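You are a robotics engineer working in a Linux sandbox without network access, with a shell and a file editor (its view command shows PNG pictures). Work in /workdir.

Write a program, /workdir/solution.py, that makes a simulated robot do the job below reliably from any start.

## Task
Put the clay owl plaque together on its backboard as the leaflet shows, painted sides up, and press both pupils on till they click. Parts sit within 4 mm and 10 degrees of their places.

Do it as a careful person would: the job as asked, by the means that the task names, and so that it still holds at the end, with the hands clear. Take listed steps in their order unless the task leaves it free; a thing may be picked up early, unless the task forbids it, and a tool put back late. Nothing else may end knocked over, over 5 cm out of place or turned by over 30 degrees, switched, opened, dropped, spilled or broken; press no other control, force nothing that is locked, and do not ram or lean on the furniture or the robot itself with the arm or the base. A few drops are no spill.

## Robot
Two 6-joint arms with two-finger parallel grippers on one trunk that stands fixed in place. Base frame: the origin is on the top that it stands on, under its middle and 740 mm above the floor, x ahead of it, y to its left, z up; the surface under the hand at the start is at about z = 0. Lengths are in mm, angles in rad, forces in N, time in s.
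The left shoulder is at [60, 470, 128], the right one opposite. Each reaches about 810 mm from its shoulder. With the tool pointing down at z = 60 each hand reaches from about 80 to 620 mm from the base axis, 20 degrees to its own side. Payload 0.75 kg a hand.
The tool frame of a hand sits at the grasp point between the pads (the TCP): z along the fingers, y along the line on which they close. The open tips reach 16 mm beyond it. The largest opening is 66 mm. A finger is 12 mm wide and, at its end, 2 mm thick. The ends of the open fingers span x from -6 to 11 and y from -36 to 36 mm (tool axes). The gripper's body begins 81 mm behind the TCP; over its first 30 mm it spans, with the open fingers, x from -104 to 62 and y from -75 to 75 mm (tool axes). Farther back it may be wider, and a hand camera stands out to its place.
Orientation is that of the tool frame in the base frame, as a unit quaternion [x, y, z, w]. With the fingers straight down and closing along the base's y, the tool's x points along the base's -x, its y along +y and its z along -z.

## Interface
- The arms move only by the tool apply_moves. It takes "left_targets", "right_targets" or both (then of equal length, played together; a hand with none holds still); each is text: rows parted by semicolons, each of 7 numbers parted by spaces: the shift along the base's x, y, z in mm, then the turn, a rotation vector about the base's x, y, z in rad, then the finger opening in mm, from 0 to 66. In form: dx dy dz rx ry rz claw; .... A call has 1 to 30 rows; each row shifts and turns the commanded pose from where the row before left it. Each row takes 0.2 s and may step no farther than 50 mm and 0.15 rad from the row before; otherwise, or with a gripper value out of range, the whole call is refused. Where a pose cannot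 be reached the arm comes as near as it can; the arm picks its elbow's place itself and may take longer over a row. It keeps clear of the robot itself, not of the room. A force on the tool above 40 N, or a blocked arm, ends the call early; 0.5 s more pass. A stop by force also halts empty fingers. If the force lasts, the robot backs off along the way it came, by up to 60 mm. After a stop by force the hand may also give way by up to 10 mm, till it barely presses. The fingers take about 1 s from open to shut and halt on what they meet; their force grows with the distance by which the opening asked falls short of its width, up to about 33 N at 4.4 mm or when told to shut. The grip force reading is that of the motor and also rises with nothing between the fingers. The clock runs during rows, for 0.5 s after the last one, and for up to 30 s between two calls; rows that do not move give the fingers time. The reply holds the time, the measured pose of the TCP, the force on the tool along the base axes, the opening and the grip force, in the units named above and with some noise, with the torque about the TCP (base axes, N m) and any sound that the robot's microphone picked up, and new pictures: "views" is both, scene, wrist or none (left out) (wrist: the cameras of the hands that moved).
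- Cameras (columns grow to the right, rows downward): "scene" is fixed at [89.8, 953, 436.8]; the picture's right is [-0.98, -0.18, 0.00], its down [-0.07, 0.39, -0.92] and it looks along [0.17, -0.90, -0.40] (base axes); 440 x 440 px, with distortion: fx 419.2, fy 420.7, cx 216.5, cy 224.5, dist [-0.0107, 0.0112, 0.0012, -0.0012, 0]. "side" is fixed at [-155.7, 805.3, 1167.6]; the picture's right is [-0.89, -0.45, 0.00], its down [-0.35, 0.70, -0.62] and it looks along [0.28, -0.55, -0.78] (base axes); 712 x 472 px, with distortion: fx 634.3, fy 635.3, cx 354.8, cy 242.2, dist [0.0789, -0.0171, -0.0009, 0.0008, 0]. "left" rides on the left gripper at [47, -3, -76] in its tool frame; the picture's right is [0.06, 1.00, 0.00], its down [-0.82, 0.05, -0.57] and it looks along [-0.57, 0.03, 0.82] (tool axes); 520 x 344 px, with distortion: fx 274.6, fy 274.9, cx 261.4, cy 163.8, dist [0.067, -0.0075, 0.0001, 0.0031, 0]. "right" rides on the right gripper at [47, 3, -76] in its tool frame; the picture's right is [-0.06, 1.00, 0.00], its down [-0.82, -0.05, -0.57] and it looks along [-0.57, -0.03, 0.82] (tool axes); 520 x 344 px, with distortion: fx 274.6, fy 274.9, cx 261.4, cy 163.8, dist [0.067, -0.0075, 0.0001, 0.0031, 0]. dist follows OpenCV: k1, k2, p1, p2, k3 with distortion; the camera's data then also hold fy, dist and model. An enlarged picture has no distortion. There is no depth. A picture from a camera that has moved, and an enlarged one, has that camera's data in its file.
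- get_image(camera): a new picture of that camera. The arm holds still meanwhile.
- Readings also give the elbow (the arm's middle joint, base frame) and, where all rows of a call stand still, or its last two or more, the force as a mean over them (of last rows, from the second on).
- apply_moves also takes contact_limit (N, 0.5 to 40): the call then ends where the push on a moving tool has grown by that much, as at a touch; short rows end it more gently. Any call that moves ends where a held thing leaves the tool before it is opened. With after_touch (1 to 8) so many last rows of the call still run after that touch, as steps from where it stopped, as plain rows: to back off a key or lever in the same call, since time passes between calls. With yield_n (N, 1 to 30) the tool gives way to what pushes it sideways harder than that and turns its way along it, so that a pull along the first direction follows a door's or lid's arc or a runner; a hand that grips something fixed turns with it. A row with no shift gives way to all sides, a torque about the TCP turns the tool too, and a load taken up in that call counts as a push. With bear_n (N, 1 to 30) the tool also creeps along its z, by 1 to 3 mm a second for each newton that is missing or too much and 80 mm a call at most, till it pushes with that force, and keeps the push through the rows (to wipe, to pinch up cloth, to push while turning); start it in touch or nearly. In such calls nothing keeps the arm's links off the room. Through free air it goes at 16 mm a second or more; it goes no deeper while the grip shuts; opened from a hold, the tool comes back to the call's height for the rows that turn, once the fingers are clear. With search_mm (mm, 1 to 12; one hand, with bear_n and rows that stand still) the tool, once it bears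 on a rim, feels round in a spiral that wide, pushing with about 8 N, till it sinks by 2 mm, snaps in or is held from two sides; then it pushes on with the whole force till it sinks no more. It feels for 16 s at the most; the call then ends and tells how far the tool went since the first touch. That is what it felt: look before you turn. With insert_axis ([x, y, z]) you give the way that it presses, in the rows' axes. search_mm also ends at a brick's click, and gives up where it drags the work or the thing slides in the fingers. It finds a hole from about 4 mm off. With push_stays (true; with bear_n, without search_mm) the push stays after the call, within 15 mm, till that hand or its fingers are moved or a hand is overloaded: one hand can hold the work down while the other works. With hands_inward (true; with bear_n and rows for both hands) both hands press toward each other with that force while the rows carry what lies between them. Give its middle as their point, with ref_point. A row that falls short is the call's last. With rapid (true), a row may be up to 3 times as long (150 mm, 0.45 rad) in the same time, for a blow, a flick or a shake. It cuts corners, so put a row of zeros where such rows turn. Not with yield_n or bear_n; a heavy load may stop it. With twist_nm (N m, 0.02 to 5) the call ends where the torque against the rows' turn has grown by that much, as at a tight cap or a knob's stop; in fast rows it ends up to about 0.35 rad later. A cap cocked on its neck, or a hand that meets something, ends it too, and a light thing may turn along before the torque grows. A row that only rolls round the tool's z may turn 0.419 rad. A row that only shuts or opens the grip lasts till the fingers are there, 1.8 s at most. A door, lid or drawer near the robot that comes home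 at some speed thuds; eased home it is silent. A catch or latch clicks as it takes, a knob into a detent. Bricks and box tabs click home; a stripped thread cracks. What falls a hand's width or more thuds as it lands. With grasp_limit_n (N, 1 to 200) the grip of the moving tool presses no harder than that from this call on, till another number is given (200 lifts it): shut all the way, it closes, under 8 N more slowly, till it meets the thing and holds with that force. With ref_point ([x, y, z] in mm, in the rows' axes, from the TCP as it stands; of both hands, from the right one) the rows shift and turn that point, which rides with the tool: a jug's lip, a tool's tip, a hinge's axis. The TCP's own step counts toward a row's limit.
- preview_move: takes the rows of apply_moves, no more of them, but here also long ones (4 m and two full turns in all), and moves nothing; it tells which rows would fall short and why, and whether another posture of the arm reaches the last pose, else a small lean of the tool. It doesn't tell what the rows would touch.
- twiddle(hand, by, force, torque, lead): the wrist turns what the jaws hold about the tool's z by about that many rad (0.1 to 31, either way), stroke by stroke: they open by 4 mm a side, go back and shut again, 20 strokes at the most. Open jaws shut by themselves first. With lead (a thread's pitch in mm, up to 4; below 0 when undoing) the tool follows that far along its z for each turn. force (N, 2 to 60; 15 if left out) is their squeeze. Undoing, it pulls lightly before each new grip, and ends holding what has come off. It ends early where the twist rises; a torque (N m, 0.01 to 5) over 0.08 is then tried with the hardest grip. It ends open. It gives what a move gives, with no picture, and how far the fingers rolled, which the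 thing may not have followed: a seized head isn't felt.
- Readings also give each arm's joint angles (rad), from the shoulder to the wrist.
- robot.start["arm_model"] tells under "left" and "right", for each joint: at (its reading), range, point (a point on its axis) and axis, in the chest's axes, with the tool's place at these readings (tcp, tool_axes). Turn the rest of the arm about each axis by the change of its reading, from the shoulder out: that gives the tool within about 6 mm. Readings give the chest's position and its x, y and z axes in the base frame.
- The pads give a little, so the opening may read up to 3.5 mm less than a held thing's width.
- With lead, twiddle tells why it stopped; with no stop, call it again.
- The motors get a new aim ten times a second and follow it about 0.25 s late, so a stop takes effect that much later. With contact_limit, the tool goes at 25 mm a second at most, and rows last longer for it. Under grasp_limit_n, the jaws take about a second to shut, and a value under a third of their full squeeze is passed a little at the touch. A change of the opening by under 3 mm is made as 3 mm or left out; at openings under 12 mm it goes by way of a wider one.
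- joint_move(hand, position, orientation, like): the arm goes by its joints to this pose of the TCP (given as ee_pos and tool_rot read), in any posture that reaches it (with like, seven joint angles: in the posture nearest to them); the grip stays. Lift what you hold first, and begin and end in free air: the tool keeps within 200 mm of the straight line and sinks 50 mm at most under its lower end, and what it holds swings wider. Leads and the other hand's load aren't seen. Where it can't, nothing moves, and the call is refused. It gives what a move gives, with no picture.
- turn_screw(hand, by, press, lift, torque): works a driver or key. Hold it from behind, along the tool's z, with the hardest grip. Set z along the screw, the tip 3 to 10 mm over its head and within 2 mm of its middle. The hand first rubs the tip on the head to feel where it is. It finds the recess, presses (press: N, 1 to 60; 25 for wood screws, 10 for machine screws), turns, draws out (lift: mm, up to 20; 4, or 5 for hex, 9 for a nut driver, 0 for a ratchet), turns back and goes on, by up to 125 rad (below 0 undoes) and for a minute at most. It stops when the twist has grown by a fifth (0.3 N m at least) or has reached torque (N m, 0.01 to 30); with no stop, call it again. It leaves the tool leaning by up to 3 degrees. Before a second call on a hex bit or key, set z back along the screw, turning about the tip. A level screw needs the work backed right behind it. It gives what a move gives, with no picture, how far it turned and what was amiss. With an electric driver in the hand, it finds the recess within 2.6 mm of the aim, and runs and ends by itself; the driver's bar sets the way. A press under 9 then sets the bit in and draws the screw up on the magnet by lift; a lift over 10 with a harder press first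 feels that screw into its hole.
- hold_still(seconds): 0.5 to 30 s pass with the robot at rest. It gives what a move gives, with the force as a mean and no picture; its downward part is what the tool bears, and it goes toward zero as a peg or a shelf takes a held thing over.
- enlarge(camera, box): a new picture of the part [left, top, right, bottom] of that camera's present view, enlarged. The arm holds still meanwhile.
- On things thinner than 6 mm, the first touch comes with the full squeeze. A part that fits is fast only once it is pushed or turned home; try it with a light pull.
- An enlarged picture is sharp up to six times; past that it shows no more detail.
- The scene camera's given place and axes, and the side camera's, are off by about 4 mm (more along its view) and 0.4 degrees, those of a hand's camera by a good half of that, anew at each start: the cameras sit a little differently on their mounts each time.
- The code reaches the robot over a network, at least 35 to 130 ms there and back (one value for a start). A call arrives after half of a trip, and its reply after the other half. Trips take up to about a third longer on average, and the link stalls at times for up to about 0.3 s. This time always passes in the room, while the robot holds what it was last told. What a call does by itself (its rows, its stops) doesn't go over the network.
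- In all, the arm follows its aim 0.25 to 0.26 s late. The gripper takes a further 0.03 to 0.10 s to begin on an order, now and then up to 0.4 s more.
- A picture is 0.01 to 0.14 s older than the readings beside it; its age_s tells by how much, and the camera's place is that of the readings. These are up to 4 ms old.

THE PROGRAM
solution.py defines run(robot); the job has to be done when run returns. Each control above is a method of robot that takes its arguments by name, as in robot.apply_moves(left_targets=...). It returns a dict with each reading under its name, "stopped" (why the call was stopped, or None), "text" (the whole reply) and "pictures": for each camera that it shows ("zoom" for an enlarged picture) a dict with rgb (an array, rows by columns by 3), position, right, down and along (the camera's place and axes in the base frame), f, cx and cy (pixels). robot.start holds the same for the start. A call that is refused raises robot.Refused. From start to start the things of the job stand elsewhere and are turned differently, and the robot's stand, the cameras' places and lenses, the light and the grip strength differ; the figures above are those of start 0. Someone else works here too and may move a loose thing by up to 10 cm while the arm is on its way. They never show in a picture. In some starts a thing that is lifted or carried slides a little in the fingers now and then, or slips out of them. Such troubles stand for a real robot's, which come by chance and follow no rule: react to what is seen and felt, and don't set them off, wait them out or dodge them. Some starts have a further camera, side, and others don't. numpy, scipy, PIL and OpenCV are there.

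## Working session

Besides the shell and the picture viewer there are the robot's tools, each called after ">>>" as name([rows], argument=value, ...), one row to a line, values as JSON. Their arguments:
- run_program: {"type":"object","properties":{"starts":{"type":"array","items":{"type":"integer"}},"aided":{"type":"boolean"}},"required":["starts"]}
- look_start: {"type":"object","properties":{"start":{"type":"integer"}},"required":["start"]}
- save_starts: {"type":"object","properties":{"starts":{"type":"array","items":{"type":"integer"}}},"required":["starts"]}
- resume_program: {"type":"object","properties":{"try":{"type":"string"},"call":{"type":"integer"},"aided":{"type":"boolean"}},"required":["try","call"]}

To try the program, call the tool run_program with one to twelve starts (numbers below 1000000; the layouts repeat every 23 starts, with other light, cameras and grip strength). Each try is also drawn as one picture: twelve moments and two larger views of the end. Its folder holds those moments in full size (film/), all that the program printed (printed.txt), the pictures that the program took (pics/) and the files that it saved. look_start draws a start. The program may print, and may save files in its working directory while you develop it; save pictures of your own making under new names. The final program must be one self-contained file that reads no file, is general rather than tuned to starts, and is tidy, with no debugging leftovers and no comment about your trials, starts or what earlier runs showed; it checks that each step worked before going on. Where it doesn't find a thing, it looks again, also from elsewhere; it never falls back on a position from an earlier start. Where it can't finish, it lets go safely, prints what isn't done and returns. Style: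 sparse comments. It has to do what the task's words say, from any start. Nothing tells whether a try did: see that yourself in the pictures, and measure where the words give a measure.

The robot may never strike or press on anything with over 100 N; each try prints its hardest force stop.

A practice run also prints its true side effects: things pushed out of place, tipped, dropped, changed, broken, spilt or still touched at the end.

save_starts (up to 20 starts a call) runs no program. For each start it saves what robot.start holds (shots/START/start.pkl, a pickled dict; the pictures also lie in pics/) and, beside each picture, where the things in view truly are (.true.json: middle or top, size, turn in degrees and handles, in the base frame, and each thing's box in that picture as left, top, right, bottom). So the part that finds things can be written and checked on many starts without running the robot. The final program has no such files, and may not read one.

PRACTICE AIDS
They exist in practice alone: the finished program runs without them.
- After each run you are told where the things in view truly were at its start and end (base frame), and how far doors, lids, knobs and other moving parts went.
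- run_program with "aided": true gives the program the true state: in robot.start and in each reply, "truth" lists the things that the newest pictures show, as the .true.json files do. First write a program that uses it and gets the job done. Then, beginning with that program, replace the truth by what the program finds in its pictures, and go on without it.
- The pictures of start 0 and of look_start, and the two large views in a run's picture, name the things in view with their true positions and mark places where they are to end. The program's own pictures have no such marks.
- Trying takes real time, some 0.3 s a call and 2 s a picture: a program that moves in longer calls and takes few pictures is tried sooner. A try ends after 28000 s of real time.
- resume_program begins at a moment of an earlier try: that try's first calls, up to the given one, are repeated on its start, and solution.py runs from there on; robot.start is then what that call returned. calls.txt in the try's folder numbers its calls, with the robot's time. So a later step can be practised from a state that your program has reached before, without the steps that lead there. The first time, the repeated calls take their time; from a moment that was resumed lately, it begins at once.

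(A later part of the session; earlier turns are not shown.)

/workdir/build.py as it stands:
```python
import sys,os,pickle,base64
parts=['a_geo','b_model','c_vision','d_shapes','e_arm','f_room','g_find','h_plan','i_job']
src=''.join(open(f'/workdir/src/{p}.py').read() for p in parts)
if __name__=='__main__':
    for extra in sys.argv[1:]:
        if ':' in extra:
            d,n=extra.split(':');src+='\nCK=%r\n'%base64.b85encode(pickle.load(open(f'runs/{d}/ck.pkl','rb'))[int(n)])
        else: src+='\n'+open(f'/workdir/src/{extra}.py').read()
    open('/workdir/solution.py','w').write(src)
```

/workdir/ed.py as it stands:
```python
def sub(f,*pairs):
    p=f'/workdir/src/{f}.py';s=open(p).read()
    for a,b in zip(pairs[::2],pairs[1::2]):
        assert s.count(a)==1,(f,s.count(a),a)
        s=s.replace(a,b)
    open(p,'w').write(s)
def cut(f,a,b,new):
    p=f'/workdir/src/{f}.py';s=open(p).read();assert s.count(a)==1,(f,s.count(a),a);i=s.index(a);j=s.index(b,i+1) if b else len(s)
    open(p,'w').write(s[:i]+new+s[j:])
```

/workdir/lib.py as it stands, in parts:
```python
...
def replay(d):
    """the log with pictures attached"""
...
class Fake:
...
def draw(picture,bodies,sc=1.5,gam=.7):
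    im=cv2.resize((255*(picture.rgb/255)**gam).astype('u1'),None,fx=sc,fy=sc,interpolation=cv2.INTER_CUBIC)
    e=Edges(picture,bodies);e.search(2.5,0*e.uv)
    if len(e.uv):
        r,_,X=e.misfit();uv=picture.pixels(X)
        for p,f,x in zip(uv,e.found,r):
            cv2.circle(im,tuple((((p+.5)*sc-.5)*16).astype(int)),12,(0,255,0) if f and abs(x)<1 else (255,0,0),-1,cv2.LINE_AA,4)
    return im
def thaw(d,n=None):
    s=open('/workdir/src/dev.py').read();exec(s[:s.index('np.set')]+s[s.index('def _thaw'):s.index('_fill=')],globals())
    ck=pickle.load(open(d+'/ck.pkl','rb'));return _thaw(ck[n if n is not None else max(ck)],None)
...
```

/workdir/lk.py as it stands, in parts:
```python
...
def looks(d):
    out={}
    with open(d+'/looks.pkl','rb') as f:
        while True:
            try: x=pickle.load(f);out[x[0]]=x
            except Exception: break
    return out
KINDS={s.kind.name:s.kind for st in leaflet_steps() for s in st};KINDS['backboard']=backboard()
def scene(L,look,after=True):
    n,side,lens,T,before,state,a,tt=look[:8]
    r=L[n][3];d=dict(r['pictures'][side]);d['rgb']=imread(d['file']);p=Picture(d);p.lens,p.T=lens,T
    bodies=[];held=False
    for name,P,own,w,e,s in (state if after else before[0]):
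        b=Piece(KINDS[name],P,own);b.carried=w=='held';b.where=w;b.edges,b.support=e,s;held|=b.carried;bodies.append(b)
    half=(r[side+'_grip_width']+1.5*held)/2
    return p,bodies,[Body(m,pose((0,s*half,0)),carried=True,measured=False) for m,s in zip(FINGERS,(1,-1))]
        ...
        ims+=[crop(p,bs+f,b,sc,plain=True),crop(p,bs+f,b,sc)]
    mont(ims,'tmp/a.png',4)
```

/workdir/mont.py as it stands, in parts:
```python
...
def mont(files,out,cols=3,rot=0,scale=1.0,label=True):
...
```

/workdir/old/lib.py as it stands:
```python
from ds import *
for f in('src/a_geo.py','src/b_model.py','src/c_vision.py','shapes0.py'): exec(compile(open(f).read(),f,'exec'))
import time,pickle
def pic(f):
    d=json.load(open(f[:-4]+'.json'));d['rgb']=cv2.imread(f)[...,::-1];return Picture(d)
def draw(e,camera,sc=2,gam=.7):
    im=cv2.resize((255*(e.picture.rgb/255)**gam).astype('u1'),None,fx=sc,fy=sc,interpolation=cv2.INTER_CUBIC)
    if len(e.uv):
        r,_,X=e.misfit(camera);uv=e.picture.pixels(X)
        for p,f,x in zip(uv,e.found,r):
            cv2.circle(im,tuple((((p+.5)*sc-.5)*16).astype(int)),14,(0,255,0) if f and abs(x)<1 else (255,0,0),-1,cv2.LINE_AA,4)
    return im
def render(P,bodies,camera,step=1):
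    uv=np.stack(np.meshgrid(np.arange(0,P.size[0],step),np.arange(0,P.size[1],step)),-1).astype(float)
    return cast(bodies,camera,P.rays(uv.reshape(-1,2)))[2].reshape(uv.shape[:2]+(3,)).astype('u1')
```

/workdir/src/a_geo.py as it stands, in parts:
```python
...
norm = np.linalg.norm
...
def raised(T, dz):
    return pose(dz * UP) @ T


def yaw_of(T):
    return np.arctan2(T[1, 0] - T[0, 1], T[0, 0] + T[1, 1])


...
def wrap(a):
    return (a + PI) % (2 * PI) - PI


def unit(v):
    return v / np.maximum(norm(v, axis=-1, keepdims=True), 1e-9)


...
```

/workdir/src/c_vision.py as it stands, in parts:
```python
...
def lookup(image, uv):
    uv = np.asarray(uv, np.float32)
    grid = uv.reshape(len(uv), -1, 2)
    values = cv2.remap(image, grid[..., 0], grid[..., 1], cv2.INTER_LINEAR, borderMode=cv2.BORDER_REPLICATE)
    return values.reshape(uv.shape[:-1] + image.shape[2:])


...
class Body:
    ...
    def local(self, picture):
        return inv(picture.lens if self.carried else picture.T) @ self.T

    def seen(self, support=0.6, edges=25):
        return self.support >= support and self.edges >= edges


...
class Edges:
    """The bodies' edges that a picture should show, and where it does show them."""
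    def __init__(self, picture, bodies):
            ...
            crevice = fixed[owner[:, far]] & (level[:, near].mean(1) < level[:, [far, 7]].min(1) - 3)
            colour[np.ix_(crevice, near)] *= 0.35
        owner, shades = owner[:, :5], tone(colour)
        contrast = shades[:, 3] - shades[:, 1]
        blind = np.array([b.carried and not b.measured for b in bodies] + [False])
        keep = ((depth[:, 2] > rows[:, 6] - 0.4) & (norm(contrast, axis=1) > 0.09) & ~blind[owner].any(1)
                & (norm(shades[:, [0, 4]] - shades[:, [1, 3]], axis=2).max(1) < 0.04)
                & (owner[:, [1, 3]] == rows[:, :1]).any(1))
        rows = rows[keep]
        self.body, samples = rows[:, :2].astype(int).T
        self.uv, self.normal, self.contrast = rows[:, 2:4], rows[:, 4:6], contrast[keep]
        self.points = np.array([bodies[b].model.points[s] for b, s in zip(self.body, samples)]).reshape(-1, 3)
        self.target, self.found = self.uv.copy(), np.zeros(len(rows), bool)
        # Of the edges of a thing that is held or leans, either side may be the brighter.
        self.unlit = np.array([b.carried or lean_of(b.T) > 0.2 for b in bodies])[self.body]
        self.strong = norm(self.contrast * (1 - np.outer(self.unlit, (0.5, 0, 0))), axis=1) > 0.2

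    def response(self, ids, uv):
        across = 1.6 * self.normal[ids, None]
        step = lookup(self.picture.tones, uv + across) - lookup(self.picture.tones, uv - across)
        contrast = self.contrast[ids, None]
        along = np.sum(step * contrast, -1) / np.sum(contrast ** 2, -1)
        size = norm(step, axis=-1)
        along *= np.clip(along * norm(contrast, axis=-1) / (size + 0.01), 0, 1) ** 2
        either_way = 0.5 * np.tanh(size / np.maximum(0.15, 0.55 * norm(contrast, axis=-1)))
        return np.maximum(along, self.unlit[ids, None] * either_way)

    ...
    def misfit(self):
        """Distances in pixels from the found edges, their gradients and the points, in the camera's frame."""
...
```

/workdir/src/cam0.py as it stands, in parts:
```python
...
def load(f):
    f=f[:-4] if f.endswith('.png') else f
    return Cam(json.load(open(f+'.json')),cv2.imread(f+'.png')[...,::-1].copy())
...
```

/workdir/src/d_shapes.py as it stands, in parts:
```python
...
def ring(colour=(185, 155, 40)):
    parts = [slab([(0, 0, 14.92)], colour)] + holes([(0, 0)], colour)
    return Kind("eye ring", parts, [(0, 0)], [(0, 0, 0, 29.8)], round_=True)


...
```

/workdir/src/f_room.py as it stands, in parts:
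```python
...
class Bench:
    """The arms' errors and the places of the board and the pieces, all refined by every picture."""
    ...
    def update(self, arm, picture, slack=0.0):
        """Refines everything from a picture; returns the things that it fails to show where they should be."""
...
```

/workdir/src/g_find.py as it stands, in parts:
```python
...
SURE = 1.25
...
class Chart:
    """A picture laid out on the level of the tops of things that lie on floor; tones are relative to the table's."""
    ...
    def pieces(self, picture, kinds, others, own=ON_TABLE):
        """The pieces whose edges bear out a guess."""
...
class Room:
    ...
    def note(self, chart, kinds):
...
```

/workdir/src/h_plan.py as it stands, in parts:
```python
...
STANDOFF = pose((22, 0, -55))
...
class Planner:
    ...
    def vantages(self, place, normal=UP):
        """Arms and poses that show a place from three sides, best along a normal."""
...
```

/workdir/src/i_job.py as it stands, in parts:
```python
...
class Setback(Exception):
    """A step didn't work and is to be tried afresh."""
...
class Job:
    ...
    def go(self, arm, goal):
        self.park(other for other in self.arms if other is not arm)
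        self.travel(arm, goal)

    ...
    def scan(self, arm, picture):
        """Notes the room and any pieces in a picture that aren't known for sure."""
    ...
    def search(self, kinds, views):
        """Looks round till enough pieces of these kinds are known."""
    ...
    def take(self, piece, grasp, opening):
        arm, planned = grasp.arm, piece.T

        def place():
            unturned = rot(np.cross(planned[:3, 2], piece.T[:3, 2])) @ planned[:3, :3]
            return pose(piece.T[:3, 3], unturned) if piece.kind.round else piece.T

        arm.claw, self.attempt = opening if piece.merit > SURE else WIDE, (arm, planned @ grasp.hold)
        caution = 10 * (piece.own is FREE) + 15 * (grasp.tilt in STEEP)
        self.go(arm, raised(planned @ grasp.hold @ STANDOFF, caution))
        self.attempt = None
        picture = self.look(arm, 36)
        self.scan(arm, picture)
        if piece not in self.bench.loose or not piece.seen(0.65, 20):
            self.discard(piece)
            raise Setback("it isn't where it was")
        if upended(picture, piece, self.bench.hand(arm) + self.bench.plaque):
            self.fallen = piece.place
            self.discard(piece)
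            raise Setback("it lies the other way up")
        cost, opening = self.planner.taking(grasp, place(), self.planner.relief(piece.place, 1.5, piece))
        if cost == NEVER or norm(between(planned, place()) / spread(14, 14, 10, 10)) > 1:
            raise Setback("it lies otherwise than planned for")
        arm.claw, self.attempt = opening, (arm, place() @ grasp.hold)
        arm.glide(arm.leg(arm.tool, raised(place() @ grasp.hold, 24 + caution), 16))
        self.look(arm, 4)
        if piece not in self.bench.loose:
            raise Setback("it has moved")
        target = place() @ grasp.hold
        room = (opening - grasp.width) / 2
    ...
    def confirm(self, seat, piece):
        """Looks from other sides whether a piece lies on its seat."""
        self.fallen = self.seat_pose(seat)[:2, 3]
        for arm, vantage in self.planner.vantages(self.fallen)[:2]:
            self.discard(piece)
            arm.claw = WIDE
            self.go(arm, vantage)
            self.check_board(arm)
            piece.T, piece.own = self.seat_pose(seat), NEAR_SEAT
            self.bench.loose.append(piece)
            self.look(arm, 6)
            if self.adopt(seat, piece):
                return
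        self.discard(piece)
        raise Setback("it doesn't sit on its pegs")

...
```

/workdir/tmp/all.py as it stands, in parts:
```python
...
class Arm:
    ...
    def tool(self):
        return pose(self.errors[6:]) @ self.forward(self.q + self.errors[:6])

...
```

```bash
cd /workdir && grep -n "branch" runs/036_start18/say.txt | cut -d: -f2- | cut -c1-150 | head -32; N=$(grep "lost sight of branch" runs/036_start18/say.txt | head -2 | awk '{print $1}'); echo $N; cat > t19.py <<'E'
from lk import *
d=sys.argv[1];K=looks(d);L=replay(d);ims=[]
for n in map(int,sys.argv[2:]):
    p,bs,f=scene(L,K[n],True);b=[b for b in bs if b.kind.name=='branch'][0]
    ims+=[draw(p,bs+f,1.8)]
    e=Edges(p,bs+f);e.search(2.5,0*e.uv);r,_,X=e.misfit();i=e.body==bs.index(b);close=e.found&(abs(r)<1)
    print(n,b.edges,b.support,'n',i.sum(),'found',e.found[i].sum(),'close',close[i].sum(),'strong',e.strong[i].sum(),(close&e.strong)[i].sum())
    for sel,name in ((i&close,'ok'),(i&~close&e.strong,'bad')):
        step=lookup(p.tones,(e.uv+2*e.normal)[sel,None])[:,0]-lookup(p.tones,(e.uv-2*e.normal)[sel,None])[:,0];sg=np.sign(e.contrast[sel,1:2])
        print(name,sel.sum(),(np.median(e.contrast[sel]*sg,0)*100).round(),(np.median(step*sg,0)*100).round(),np.median(r[sel]))
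mont(ims,'tmp/a.png',2)
E
python3 t19.py runs/036_start18 $N
```

```text
28   found branch [383. 368.] 0.98 1.31
146 == seat 3 branch t 292.1
146 branch 0.2 left tilt 0 open 46.0 
148   lost sight of branch 244
153   found branch [383. 367.] 0.94 1.28
153 branch 0.1 left tilt 0 open 46.0 
155   lost sight of branch 247
160   found branch [384. 367.] 0.91 1.25
160 branch 0.2 left tilt 0 open 46.0 
162   lost sight of branch 245
167   found branch [384. 367.] 0.91 1.25
167 branch 0.1 left tilt 0 open 46.0 
169   lost sight of branch 245
174   found branch [384. 367.] 0.87 1.22
174 branch 0.1 left tilt 0 open 46.0 
176   lost sight of branch 256
181   found branch [384. 367.] 0.92 1.26
181 branch 0.1 left tilt 0 open 46.0 
183   lost sight of branch 243
188   found branch [385. 367.] 0.92 1.26
188 branch 0.1 left tilt 0 open 46.0 
190   lost sight of branch 246
195   found branch [385. 367.] 0.91 1.25
195 branch 0.1 left tilt 0 open 46.0 
197   lost sight of branch 238
202   found branch [385. 367.] 0.91 1.25
202 branch 0.1 left tilt 0 open 46.0 
204   lost sight of branch 250
209   found branch [385. 367.] 0.92 1.27
209 branch 0.1 left tilt 0 open 46.0 
211   lost sight of branch 250
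216   found branch [385. 367.] 0.92 1.26
148 155
148 244 0.6147540983606558 n 292 found 160 close 152 strong 246 152
ok 152 [-11.  38.  -3.] [-1. 23. -5.] -0.01591097190977644
bad 94 [-11.  38.  -3.] [18. 21. -4.] 0.5000000000000033
155 247 0.6234817813765182 n 289 found 157 close 151 strong 246 151
ok 151 [-11.  38.  -3.] [-4. 23. -5.] -0.021699067205198132
bad 95 [-11.  38.  -3.] [16. 22. -4.] 0.5000000000000042
```

View /workdir/tmp/a.png

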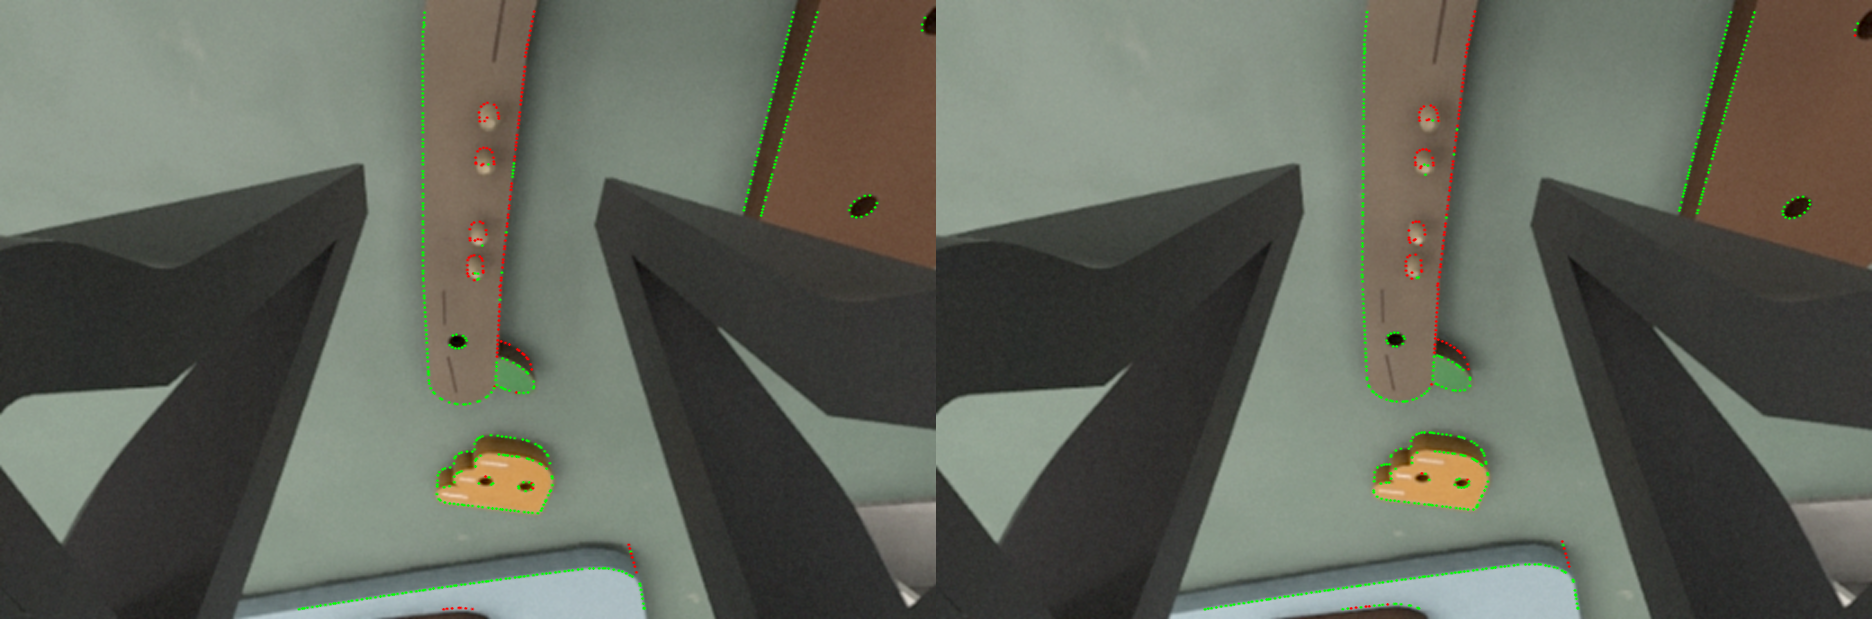

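```bash
cd /workdir && cat > rg.py <<'E'
# replays logged looks through the current vision; saves supports, poses and what a fresh scan finds
from lk import *
import lib
out={}
for d in sys.argv[2:]:
    K=looks(d);L=replay(d);B=Bench(Fake(L[0][3]));J=thaw(d,min(pickle.load(open(d+'/ck.pkl','rb'))))
    for i,(n,look) in enumerate(K.items()):
        _,side,lens,T,before,state,a,tt=look[:8]
        p,bs,f=scene(L,look,False);arm=B.arms[side=='right'];arm.note(L[n][3]);arm.lens=lens;B.doubt=before[1].copy()
        for x,e in zip(B.arms,before[2]): x.errors=e.copy()
        B.board=bs[0];B.mounted=[b for b in bs if b.where=='mounted'];B.loose=[b for b in bs if b.where=='loose'];arm.held=next((b for b in bs if b.carried),None)
        p.T=arm.tool@lens;B.update(arm,p,*a)
        rec=[(b.kind.name,b.where,b.local(p),b.edges,b.support,b.T) for b in bs];found=None
        if not arm.held and (i<14 or i%3==0):
            hand=B.hand(arm);due={s.kind.name for s in J.seats}-{b.kind.name for b in B.mounted if b.kind.name not in('foot','eye ring','pupil')}
            found=[(q.kind.name,q.place,yaw_of(q.T),q.support,q.merit) for q in Chart(p,tt,hand,B.plaque).pieces(p,[KINDS[k] for k in sorted(due)],B.plaque+hand)]
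        out[d,n]=rec,found,[(b.kind.name,b.place,yaw_of(b.T)) for b in B.loose]
pickle.dump(out,open(f'tmp/rg_{sys.argv[1]}.pkl','wb'))
E
A="runs/033_start49 runs/033_start50 runs/033_start51 runs/036_start18"; Bb="runs/033_start53 runs/033_start54 runs/033_start69"
export OMP_NUM_THREADS=1; time (python3 rg.py 0a $A & python3 rg.py 0b $Bb; wait)
```

```text
real	3m49.610s
user	6m41.470s
sys	0m6.062s
```

```bash
cd /workdir && cat > tmp/e5.py <<'E'
from ed import *
sub('c_vision','''        rows = rows[keep]
''','''        shadow = np.outer(np.clip((depth[:, 1] - depth[:, 3]) / 4, -1, 1), (0.3, 0, 0))
        self.dimmed = (contrast + shadow * (norm(contrast + shadow, axis=1, keepdims=True) > 0.2))[keep]
        rows = rows[keep]
''','''    def response(self, ids, uv):
''','''    def response(self, ids, uv):
        """How well the picture shows these edges at these pixels, with or without a shadow on their far side."""
''','''        contrast = self.contrast[ids, None]
        along = np.sum(step * contrast, -1) / np.sum(contrast ** 2, -1)
''','''        contrast = np.stack([self.contrast[ids, None], self.dimmed[ids, None]])
        along = np.sum(step * contrast, -1) / np.sum(contrast ** 2, -1)
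''','''0.55 * norm(contrast, axis=-1)))
        return np.maximum(along, self''','''0.55 * norm(contrast[0], axis=-1)))
        return np.maximum(along.max(0), self''')
E
PYTHONPATH=. python3 tmp/e5.py; python3 t19.py runs/036_start18 148 | head -3
A="runs/033_start49 runs/033_start50 runs/033_start51 runs/036_start18"; Bb="runs/033_start53 runs/033_start54 runs/033_start69"
export OMP_NUM_THREADS=1; time (python3 rg.py 1a $A & python3 rg.py 1b $Bb; wait)
cat > rc.py <<'E'
from lib import *
def load(t): return pickle.load(open(f'tmp/rg_{t}a.pkl','rb'))|pickle.load(open(f'tmp/rg_{t}b.pkl','rb'))
A,B=load(sys.argv[1]),load(sys.argv[2]);S=collections.defaultdict(list);odd=[]
for k in A:
    for a,b in zip(A[k][0],B[k][0]):
        if a[3]>=25 and b[3]>=25:
            near=norm(a[2][:3,3])<140;mid=(0,0,5)
            dv=norm(a[2][:3,3]-b[2][:3,3])
            if near: S[a[0].replace('left ','').replace('right ','').replace('long ','').replace('medium ','').replace('short ',''),a[1]].append((a[4],b[4],dv))
            if (a[4]<0.4)!=(b[4]<0.4) or near and dv>1.2: odd.append((k[0][-2:],k[1],a[0],a[1],int(a[3]),round(float(a[4]),2),round(float(b[4]),2),round(float(dv),1)))
for k,v in sorted(S.items()):
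    v=np.array(v);print(k,len(v),'min %.2f>%.2f p5 %.2f>%.2f med %.2f>%.2f  dv med %.2f p95 %.2f'%(*v[:,:2].min(0),*np.percentile(v[:,:2],5,0),*np.median(v[:,:2],0),np.median(v[:,2]),np.percentile(v[:,2],95)))
for o in odd[:25]: print(o)
for t,X in zip('AB',(A,B)):
    good=bad=sure=0;bl=[]
    for k,(r,found,_) in X.items():
        ref=[x for kk,v in X.items() if kk[0]==k[0] and abs(kk[1]-k[1])<400 for x in v[2]]
        for name,place,yaw,s,m in found or []:
            if any(n==name and norm(p-place)<14 and (name in('pupil','eye ring') or abs(wrap(y-yaw))<.3) for n,p,y in ref): good+=1;sure+=m>SURE
            else: bad+=1;bl.append((k[0][-2:],k[1],name,place.round().tolist(),round(float(s),2),round(float(m),2)))
    print(t,good,sure,bad,bl[:14])
E
python3 rc.py 0 1
```

```text
148 244 0.6147540983606558 n 292 found 244 close 239 strong 246 220
ok 239 [-11.  38.  -3.] [-0. 23. -4.] 0.008792733773611996
bad 26 [28. 37. 28.] [18. -3.  7.] 0.8737257653847512
('backboard', 'board') 48 min 0.77>0.80 p5 0.82>0.84 med 0.95>0.97  dv med 0.00 p95 0.05
('beak', 'held') 24 min 0.78>0.78 p5 0.83>0.84 med 0.98>0.98  dv med 0.01 p95 0.07
('beak', 'loose') 9 min 0.69>0.76 p5 0.70>0.78 med 1.00>1.00  dv med 0.01 p95 0.12
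('beak', 'mounted') 80 min 0.42>0.52 p5 0.51>0.69 med 0.83>0.89  dv med 0.01 p95 0.04
('branch', 'held') 28 min 0.91>0.91 p5 0.92>0.91 med 0.93>0.93  dv med 0.00 p95 0.03
('branch', 'loose') 6 min 0.77>0.84 p5 0.77>0.84 med 0.78>0.85  dv med 0.11 p95 0.20
('branch', 'mounted') 26 min 0.47>0.52 p5 0.55>0.56 med 0.69>0.69  dv med 0.02 p95 0.41
('breast piece', 'held') 76 min 0.91>0.91 p5 0.93>0.93 med 0.99>0.99  dv med 0.00 p95 0.00
('breast piece', 'loose') 22 min 0.59>0.93 p5 0.79>0.98 med 1.00>1.00  dv med 0.00 p95 0.05
('breast piece', 'mounted') 135 min 0.23>0.34 p5 0.56>0.57 med 0.96>0.97  dv med 0.01 p95 0.11
('eye ring', 'held') 50 min 0.81>0.83 p5 0.84>0.87 med 0.95>0.95  dv med 0.02 p95 0.24
('eye ring', 'loose') 23 min 0.74>0.75 p5 0.76>0.76 med 0.86>0.86  dv med 0.02 p95 0.06
('eye ring', 'mounted') 84 min 0.53>0.53 p5 0.62>0.62 med 0.85>0.84  dv med 0.01 p95 0.03
('face', 'held') 28 min 0.65>0.66 p5 0.96>0.96 med 1.00>1.00  dv med 0.00 p95 0.01
('face', 'loose') 6 min 0.76>0.87 p5 0.77>0.88 med 0.86>0.94  dv med 0.01 p95 0.04
('face', 'mounted') 84 min 0.67>0.72 p5 0.81>0.85 med 0.96>0.96  dv med 0.00 p95 0.02
('foot', 'held') 52 min 0.90>0.89 p5 0.96>0.92 med 0.99>0.99  dv med 0.00 p95 0.07
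('foot', 'loose') 13 min 0.75>0.78 p5 0.76>0.79 med 0.82>0.90  dv med 0.02 p95 0.05
('foot', 'mounted') 13 min 0.35>0.34 p5 0.44>0.46 med 0.68>0.72  dv med 0.02 p95 0.10
('head', 'held') 28 min 0.87>0.90 p5 0.92>0.92 med 0.97>0.98  dv med 0.00 p95 0.01
('head', 'loose') 6 min 0.92>0.94 p5 0.92>0.94 med 0.95>0.95  dv med 0.00 p95 0.01
('head', 'mounted') 61 min 0.41>0.61 p5 0.62>0.70 med 0.90>0.94  dv med 0.01 p95 0.06
('pupil', 'held') 51 min 0.74>0.58 p5 0.84>0.60 med 1.00>0.97  dv med 0.01 p95 0.09
('pupil', 'loose') 33 min 0.85>0.81 p5 0.90>0.84 med 1.00>1.00  dv med 0.00 p95 0.05
('pupil', 'mounted') 29 min 0.72>0.54 p5 0.80>0.64 med 0.95>0.88  dv med 0.01 p95 0.11
('wing', 'held') 165 min 0.22>0.22 p5 0.94>0.94 med 0.98>0.99  dv med 0.00 p95 0.01
('wing', 'loose') 56 min 0.05>0.06 p5 0.76>0.78 med 0.97>0.97  dv med 0.00 p95 0.05
('wing', 'mounted') 217 min 0.04>0.41 p5 0.54>0.59 med 0.90>0.92  dv med 0.01 p95 0.08
('49', 484, 'short left wing', 'mounted', 75, 0.37, 0.62, 0.0)
('50', 196, 'long left wing', 'mounted', 91, 0.36, 0.45, 0.0)
('50', 405, 'long breast piece', 'mounted', 60, 0.35, 0.8, 0.3)
('50', 405, 'medium breast piece', 'mounted', 106, 0.35, 0.54, 0.4)
('51', 500, 'long left wing', 'mounted', 52, 0.36, 0.42, 0.1)
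('51', 500, 'long right wing', 'mounted', 30, 0.39, 0.49, 0.0)
('51', 500, 'medium left wing', 'mounted', 28, 0.04, 0.67, 0.1)
('53', 424, 'short breast piece', 'loose', 63, 0.39, 0.5, 0.7)
('53', 530, 'long right wing', 'mounted', 95, 0.37, 0.4, 0.0)
('53', 536, 'long right wing', 'mounted', 95, 0.34, 0.45, 0.1)
('53', 536, 'medium right wing', 'mounted', 61, 0.16, 0.85, 0.4)
('53', 625, 'medium left wing', 'mounted', 35, 0.31, 0.61, 0.2)
('53', 708, 'medium left wing', 'mounted', 48, 0.38, 0.93, 0.1)
('54', 451, 'medium left wing', 'mounted', 48, 0.38, 0.49, 0.0)
('69', 530, 'short left wing', 'mounted', 91, 0.3, 0.76, 0.2)
('69', 606, 'backboard', 'board', 134, 0.38, 0.41, 0.3)
A 298 209 3 [('49', 22, 'medium right wing', [362.0, -153.0], 0.73, 1.0), ('53', 540, 'beak', [102.0, -22.0], 1.0, 1.25), ('54', 29, 'medium breast piece', [229.0, 104.0], 0.77, 1.04)]
B 294 215 5 [('49', 22, 'medium right wing', [362.0, -153.0], 0.73, 1.0), ('53', 540, 'beak', [102.0, -22.0], 1.0, 1.25), ('54', 29, 'medium breast piece', [229.0, 104.0], 0.77, 1.04), ('69', 22, 'foot', [428.0, -193.0], 0.85, 1.16), ('69', 25, 'medium left wing', [206.0, 448.0], 0.72, 0.96)]
real	4m30.188s
user	7m33.753s
sys	0m3.549s
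```

```bash
cd /workdir && cat > tmp/e6.py <<'E'
from ed import *
sub('c_vision','''        self.dimmed = (contrast + shadow * (norm(contrast + shadow, axis=1, keepdims=True) > 0.2))[keep]
''','''        shadow[shadow[:, 0] * contrast[:, 0] < -0.08] = 0
        self.dimmed = (unit(contrast + shadow) * norm(contrast, axis=1, keepdims=True))[keep]
''')
E
PYTHONPATH=. python3 tmp/e6.py; python3 t19.py runs/036_start18 148 | head -1
A="runs/033_start49 runs/033_start50 runs/033_start51 runs/036_start18"; Bb="runs/033_start53 runs/033_start54 runs/033_start69"
export OMP_NUM_THREADS=1; (python3 rg.py 2a $A & python3 rg.py 2b $Bb; wait); python3 rc.py 0 2 | cut -c1-420
```

```text
148 244 0.6147540983606558 n 292 found 251 close 245 strong 246 220
('backboard', 'board') 48 min 0.77>0.80 p5 0.82>0.84 med 0.95>0.97  dv med 0.00 p95 0.07
('beak', 'held') 24 min 0.78>0.78 p5 0.83>0.84 med 0.98>0.99  dv med 0.00 p95 0.02
('beak', 'loose') 9 min 0.69>0.69 p5 0.70>0.74 med 1.00>1.00  dv med 0.01 p95 0.09
('beak', 'mounted') 80 min 0.42>0.51 p5 0.51>0.62 med 0.83>0.88  dv med 0.01 p95 0.04
('branch', 'held') 28 min 0.91>0.90 p5 0.92>0.91 med 0.93>0.93  dv med 0.01 p95 0.03
('branch', 'loose') 6 min 0.77>0.84 p5 0.77>0.85 med 0.78>0.86  dv med 0.10 p95 0.14
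('branch', 'mounted') 26 min 0.47>0.50 p5 0.55>0.56 med 0.69>0.70  dv med 0.02 p95 0.39
('breast piece', 'held') 76 min 0.91>0.91 p5 0.93>0.94 med 0.99>0.99  dv med 0.00 p95 0.00
('breast piece', 'loose') 22 min 0.59>0.96 p5 0.79>0.99 med 1.00>1.00  dv med 0.00 p95 0.05
('breast piece', 'mounted') 135 min 0.23>0.20 p5 0.56>0.59 med 0.96>0.97  dv med 0.01 p95 0.09
('eye ring', 'held') 50 min 0.81>0.83 p5 0.84>0.87 med 0.95>0.96  dv med 0.01 p95 0.12
('eye ring', 'loose') 23 min 0.74>0.75 p5 0.76>0.76 med 0.86>0.86  dv med 0.02 p95 0.12
('eye ring', 'mounted') 84 min 0.53>0.52 p5 0.62>0.63 med 0.85>0.84  dv med 0.01 p95 0.03
('face', 'held') 28 min 0.65>0.65 p5 0.96>0.96 med 1.00>0.99  dv med 0.00 p95 0.01
('face', 'loose') 6 min 0.76>0.87 p5 0.77>0.88 med 0.86>0.94  dv med 0.01 p95 0.04
('face', 'mounted') 84 min 0.67>0.72 p5 0.81>0.85 med 0.96>0.97  dv med 0.00 p95 0.03
('foot', 'held') 52 min 0.90>0.90 p5 0.96>0.93 med 0.99>0.99  dv med 0.00 p95 0.05
('foot', 'loose') 13 min 0.75>0.79 p5 0.76>0.79 med 0.82>0.90  dv med 0.03 p95 0.05
('foot', 'mounted') 13 min 0.35>0.36 p5 0.44>0.47 med 0.68>0.73  dv med 0.01 p95 0.05
('head', 'held') 28 min 0.87>0.87 p5 0.92>0.93 med 0.97>0.97  dv med 0.00 p95 0.01
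('head', 'loose') 6 min 0.92>0.92 p5 0.92>0.92 med 0.95>0.95  dv med 0.00 p95 0.01
('head', 'mounted') 61 min 0.41>0.57 p5 0.62>0.68 med 0.90>0.94  dv med 0.01 p95 0.04
('pupil', 'held') 51 min 0.74>0.74 p5 0.84>0.84 med 1.00>1.00  dv med 0.00 p95 0.00
('pupil', 'loose') 33 min 0.85>0.85 p5 0.90>0.90 med 1.00>1.00  dv med 0.00 p95 0.02
('pupil', 'mounted') 29 min 0.72>0.72 p5 0.80>0.77 med 0.95>0.94  dv med 0.00 p95 0.02
('wing', 'held') 165 min 0.22>0.22 p5 0.94>0.94 med 0.98>0.99  dv med 0.00 p95 0.01
('wing', 'loose') 56 min 0.05>0.06 p5 0.76>0.78 med 0.97>0.97  dv med 0.00 p95 0.06
('wing', 'mounted') 217 min 0.04>0.08 p5 0.54>0.57 med 0.90>0.92  dv med 0.01 p95 0.06
('49', 484, 'short left wing', 'mounted', 75, 0.37, 0.59, 0.0)
('50', 405, 'long breast piece', 'mounted', 60, 0.35, 0.8, 0.3)
('50', 405, 'medium breast piece', 'mounted', 106, 0.35, 0.55, 0.4)
('53', 424, 'short breast piece', 'loose', 63, 0.39, 0.54, 5.9)
('53', 625, 'medium left wing', 'mounted', 35, 0.31, 0.65, 0.1)
('53', 708, 'medium left wing', 'mounted', 48, 0.38, 0.61, 0.0)
('54', 451, 'medium left wing', 'mounted', 48, 0.38, 0.5, 0.2)
('69', 530, 'short left wing', 'mounted', 91, 0.3, 0.9, 0.2)
('69', 606, 'backboard', 'board', 134, 0.38, 0.41, 0.3)
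A 298 209 3 [('49', 22, 'medium right wing', [362.0, -153.0], 0.73, 1.0), ('53', 540, 'beak', [102.0, -22.0], 1.0, 1.25), ('54', 29, 'medium breast piece', [229.0, 104.0], 0.77, 1.04)]
B 296 214 5 [('49', 22, 'medium right wing', [362.0, -153.0], 0.73, 1.0), ('53', 540, 'beak', [102.0, -22.0], 1.0, 1.25), ('54', 29, 'medium breast piece', [229.0, 104.0], 0.77, 1.04), ('69', 22, 'foot', [428.0, -193.0], 0.85, 1.16), ('69', 25, 'medium left wing', [206.0, 448.0], 0.72, 0.95)]
```

```bash
cd /workdir && awk '$1>=600 && $1<=612' runs/033_start69/say.txt | cut -c1-200; cat > t20.py <<'E'
from lk import *
ims=[]
for a in sys.argv[1:]:
    d,n=a.split(':');d='runs/'+d;K=looks(d);L=replay(d);p,bs,f=scene(L,K[int(n)],True);ims+=[draw(p,bs+f,1.5)]
mont(ims,'tmp/a.png',2)
E
python3 t20.py 033_start69:606 033_start53:424 033_start49:366 033_start51:550
```

```text
600   approach 3 0.2 -1.0
604   gripped 28.2 of 29.8 miss [-0.4  0.6 -0.5]
606   look l [('backboard', 134, 0.38), ('long left', 9, 0.0), ('long righ', 27, 0.4), ('long brea', 15, 0.4), ('branch', 150, 0.4), ('head', 1, 0.4), ('medium le', 34, 0.0), ('medium ri', 34, 0.4), (
606   hold [-0.6  0.1  1.2  0.3 -1.6  0.1] 111 0.91
608   look l []
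608   hold [-0.1 -0.   0.2  0.2  0.1 -0.3] 100 0.87
610   look l []
610   hold [-0.1 -0.   0.2 -0.6  0.   0.5] 104 0.85
```

View /workdir/tmp/a.png

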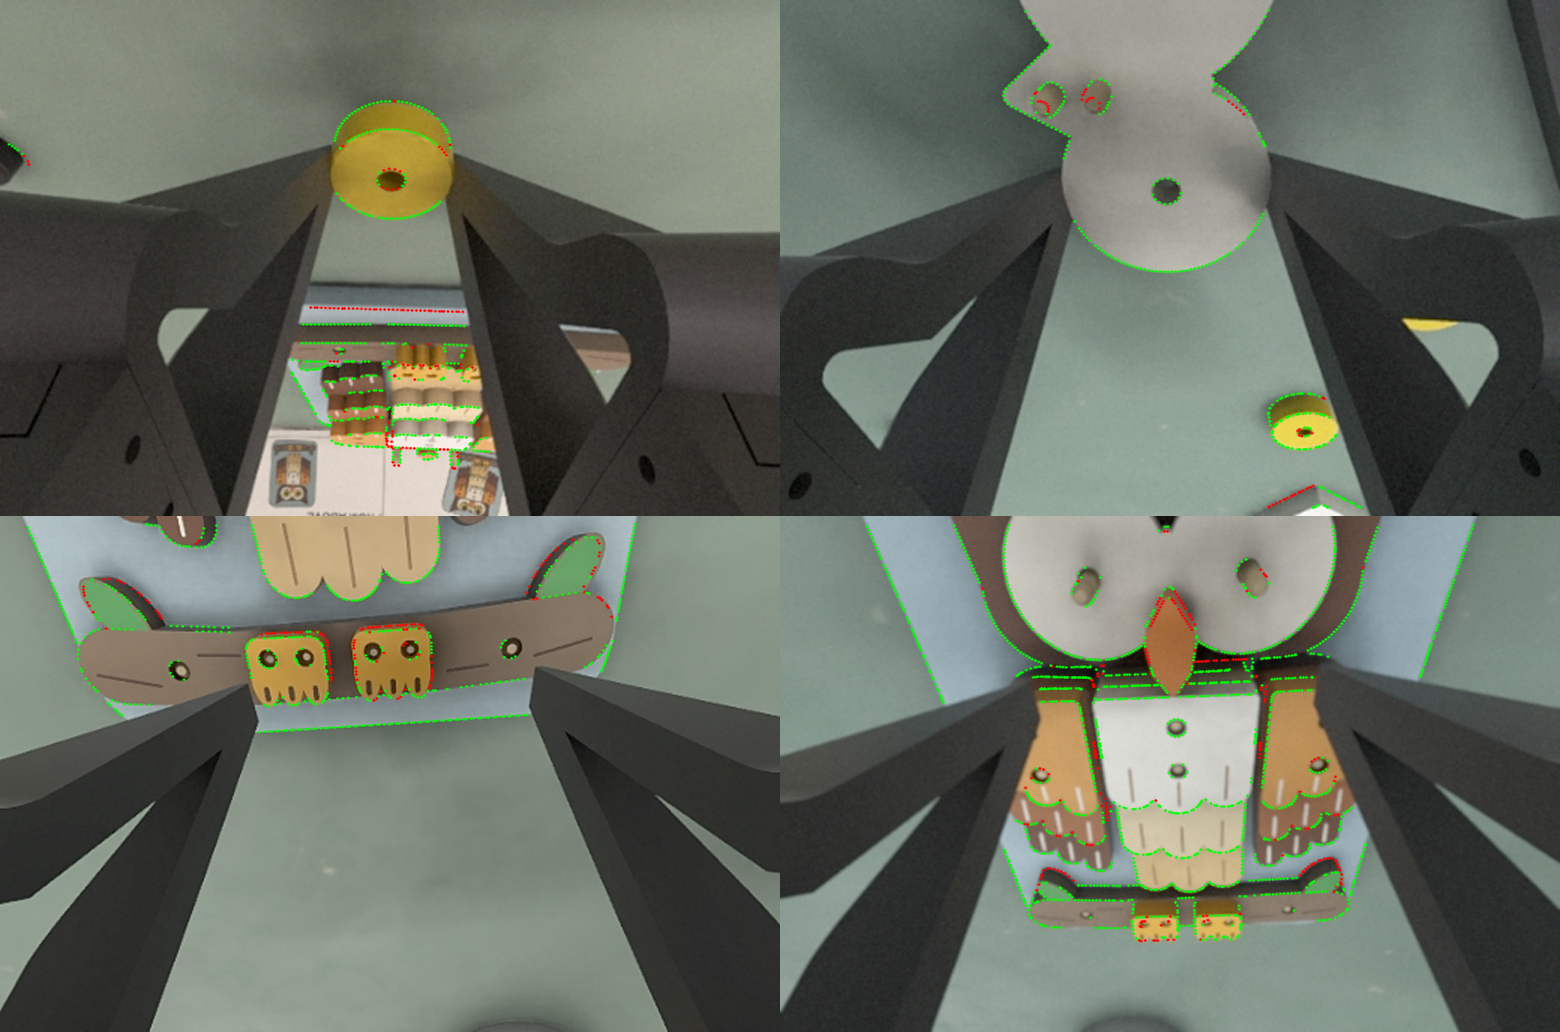

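```bash
cd /workdir && cat > tmp/e7.py <<'E'
from ed import *
sub('i_job','''        self.go(arm, raised(planned @ grasp.hold @ STANDOFF, caution))
        self.attempt = None
        picture = self.look(arm, 36)
        self.scan(arm, picture)
        if piece not in self.bench.loose or not piece.seen(0.65, 20):
''','''        failures = sum(norm(T[:2, 3] - piece.place) < piece.kind.span for _, T in self.planner.failed)
        self.go(arm, raised(planned @ grasp.hold @ STANDOFF, caution))
        picture = self.look(arm, 36)
        self.scan(arm, picture)
        if piece not in self.bench.loose or not piece.seen(max(0.5, 0.65 - 0.05 * failures), 20):
''','''            raise Setback("it lies the other way up")
''','''            raise Setback("it lies the other way up")
        self.attempt = None
''','''self.planner.vantages(self.fallen)[:2]:''','''self.planner.vantages(self.fallen):''')
E
PYTHONPATH=. python3 tmp/e7.py; sed -n '/def take/,/self.approach/p' src/i_job.py; python3 build.py dev
```

```text
    def take(self, piece, grasp, opening):
        arm, planned = grasp.arm, piece.T

        def place():
            unturned = rot(np.cross(planned[:3, 2], piece.T[:3, 2])) @ planned[:3, :3]
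            return pose(piece.T[:3, 3], unturned) if piece.kind.round else piece.T

        arm.claw, self.attempt = opening if piece.merit > SURE else WIDE, (arm, planned @ grasp.hold)
        caution = 10 * (piece.own is FREE) + 15 * (grasp.tilt in STEEP)
        failures = sum(norm(T[:2, 3] - piece.place) < piece.kind.span for _, T in self.planner.failed)
        self.go(arm, raised(planned @ grasp.hold @ STANDOFF, caution))
        picture = self.look(arm, 36)
        self.scan(arm, picture)
        if piece not in self.bench.loose or not piece.seen(max(0.5, 0.65 - 0.05 * failures), 20):
            self.discard(piece)
            raise Setback("it isn't where it was")
        if upended(picture, piece, self.bench.hand(arm) + self.bench.plaque):
            self.fallen = piece.place
            self.discard(piece)
            raise Setback("it lies the other way up")
        self.attempt = None
        cost, opening = self.planner.taking(grasp, place(), self.planner.relief(piece.place, 1.5, piece))
        if cost == NEVER or norm(between(planned, place()) / spread(14, 14, 10, 10)) > 1:
            raise Setback("it lies otherwise than planned for")
        arm.claw, self.attempt = opening, (arm, place() @ grasp.hold)
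        arm.glide(arm.leg(arm.tool, raised(place() @ grasp.hold, 24 + caution), 16))
        self.look(arm, 4)
        if piece not in self.bench.loose:
            raise Setback("it has moved")
        target = place() @ grasp.hold
        room = (opening - grasp.width) / 2
        above = pose(12 * unit(UP - target[2, 1] * target[:3, 1])) @ target
        if self.approach(arm, above, TIP[None], min(1.5, room - 2)) > min(3.5, room - 1):
```

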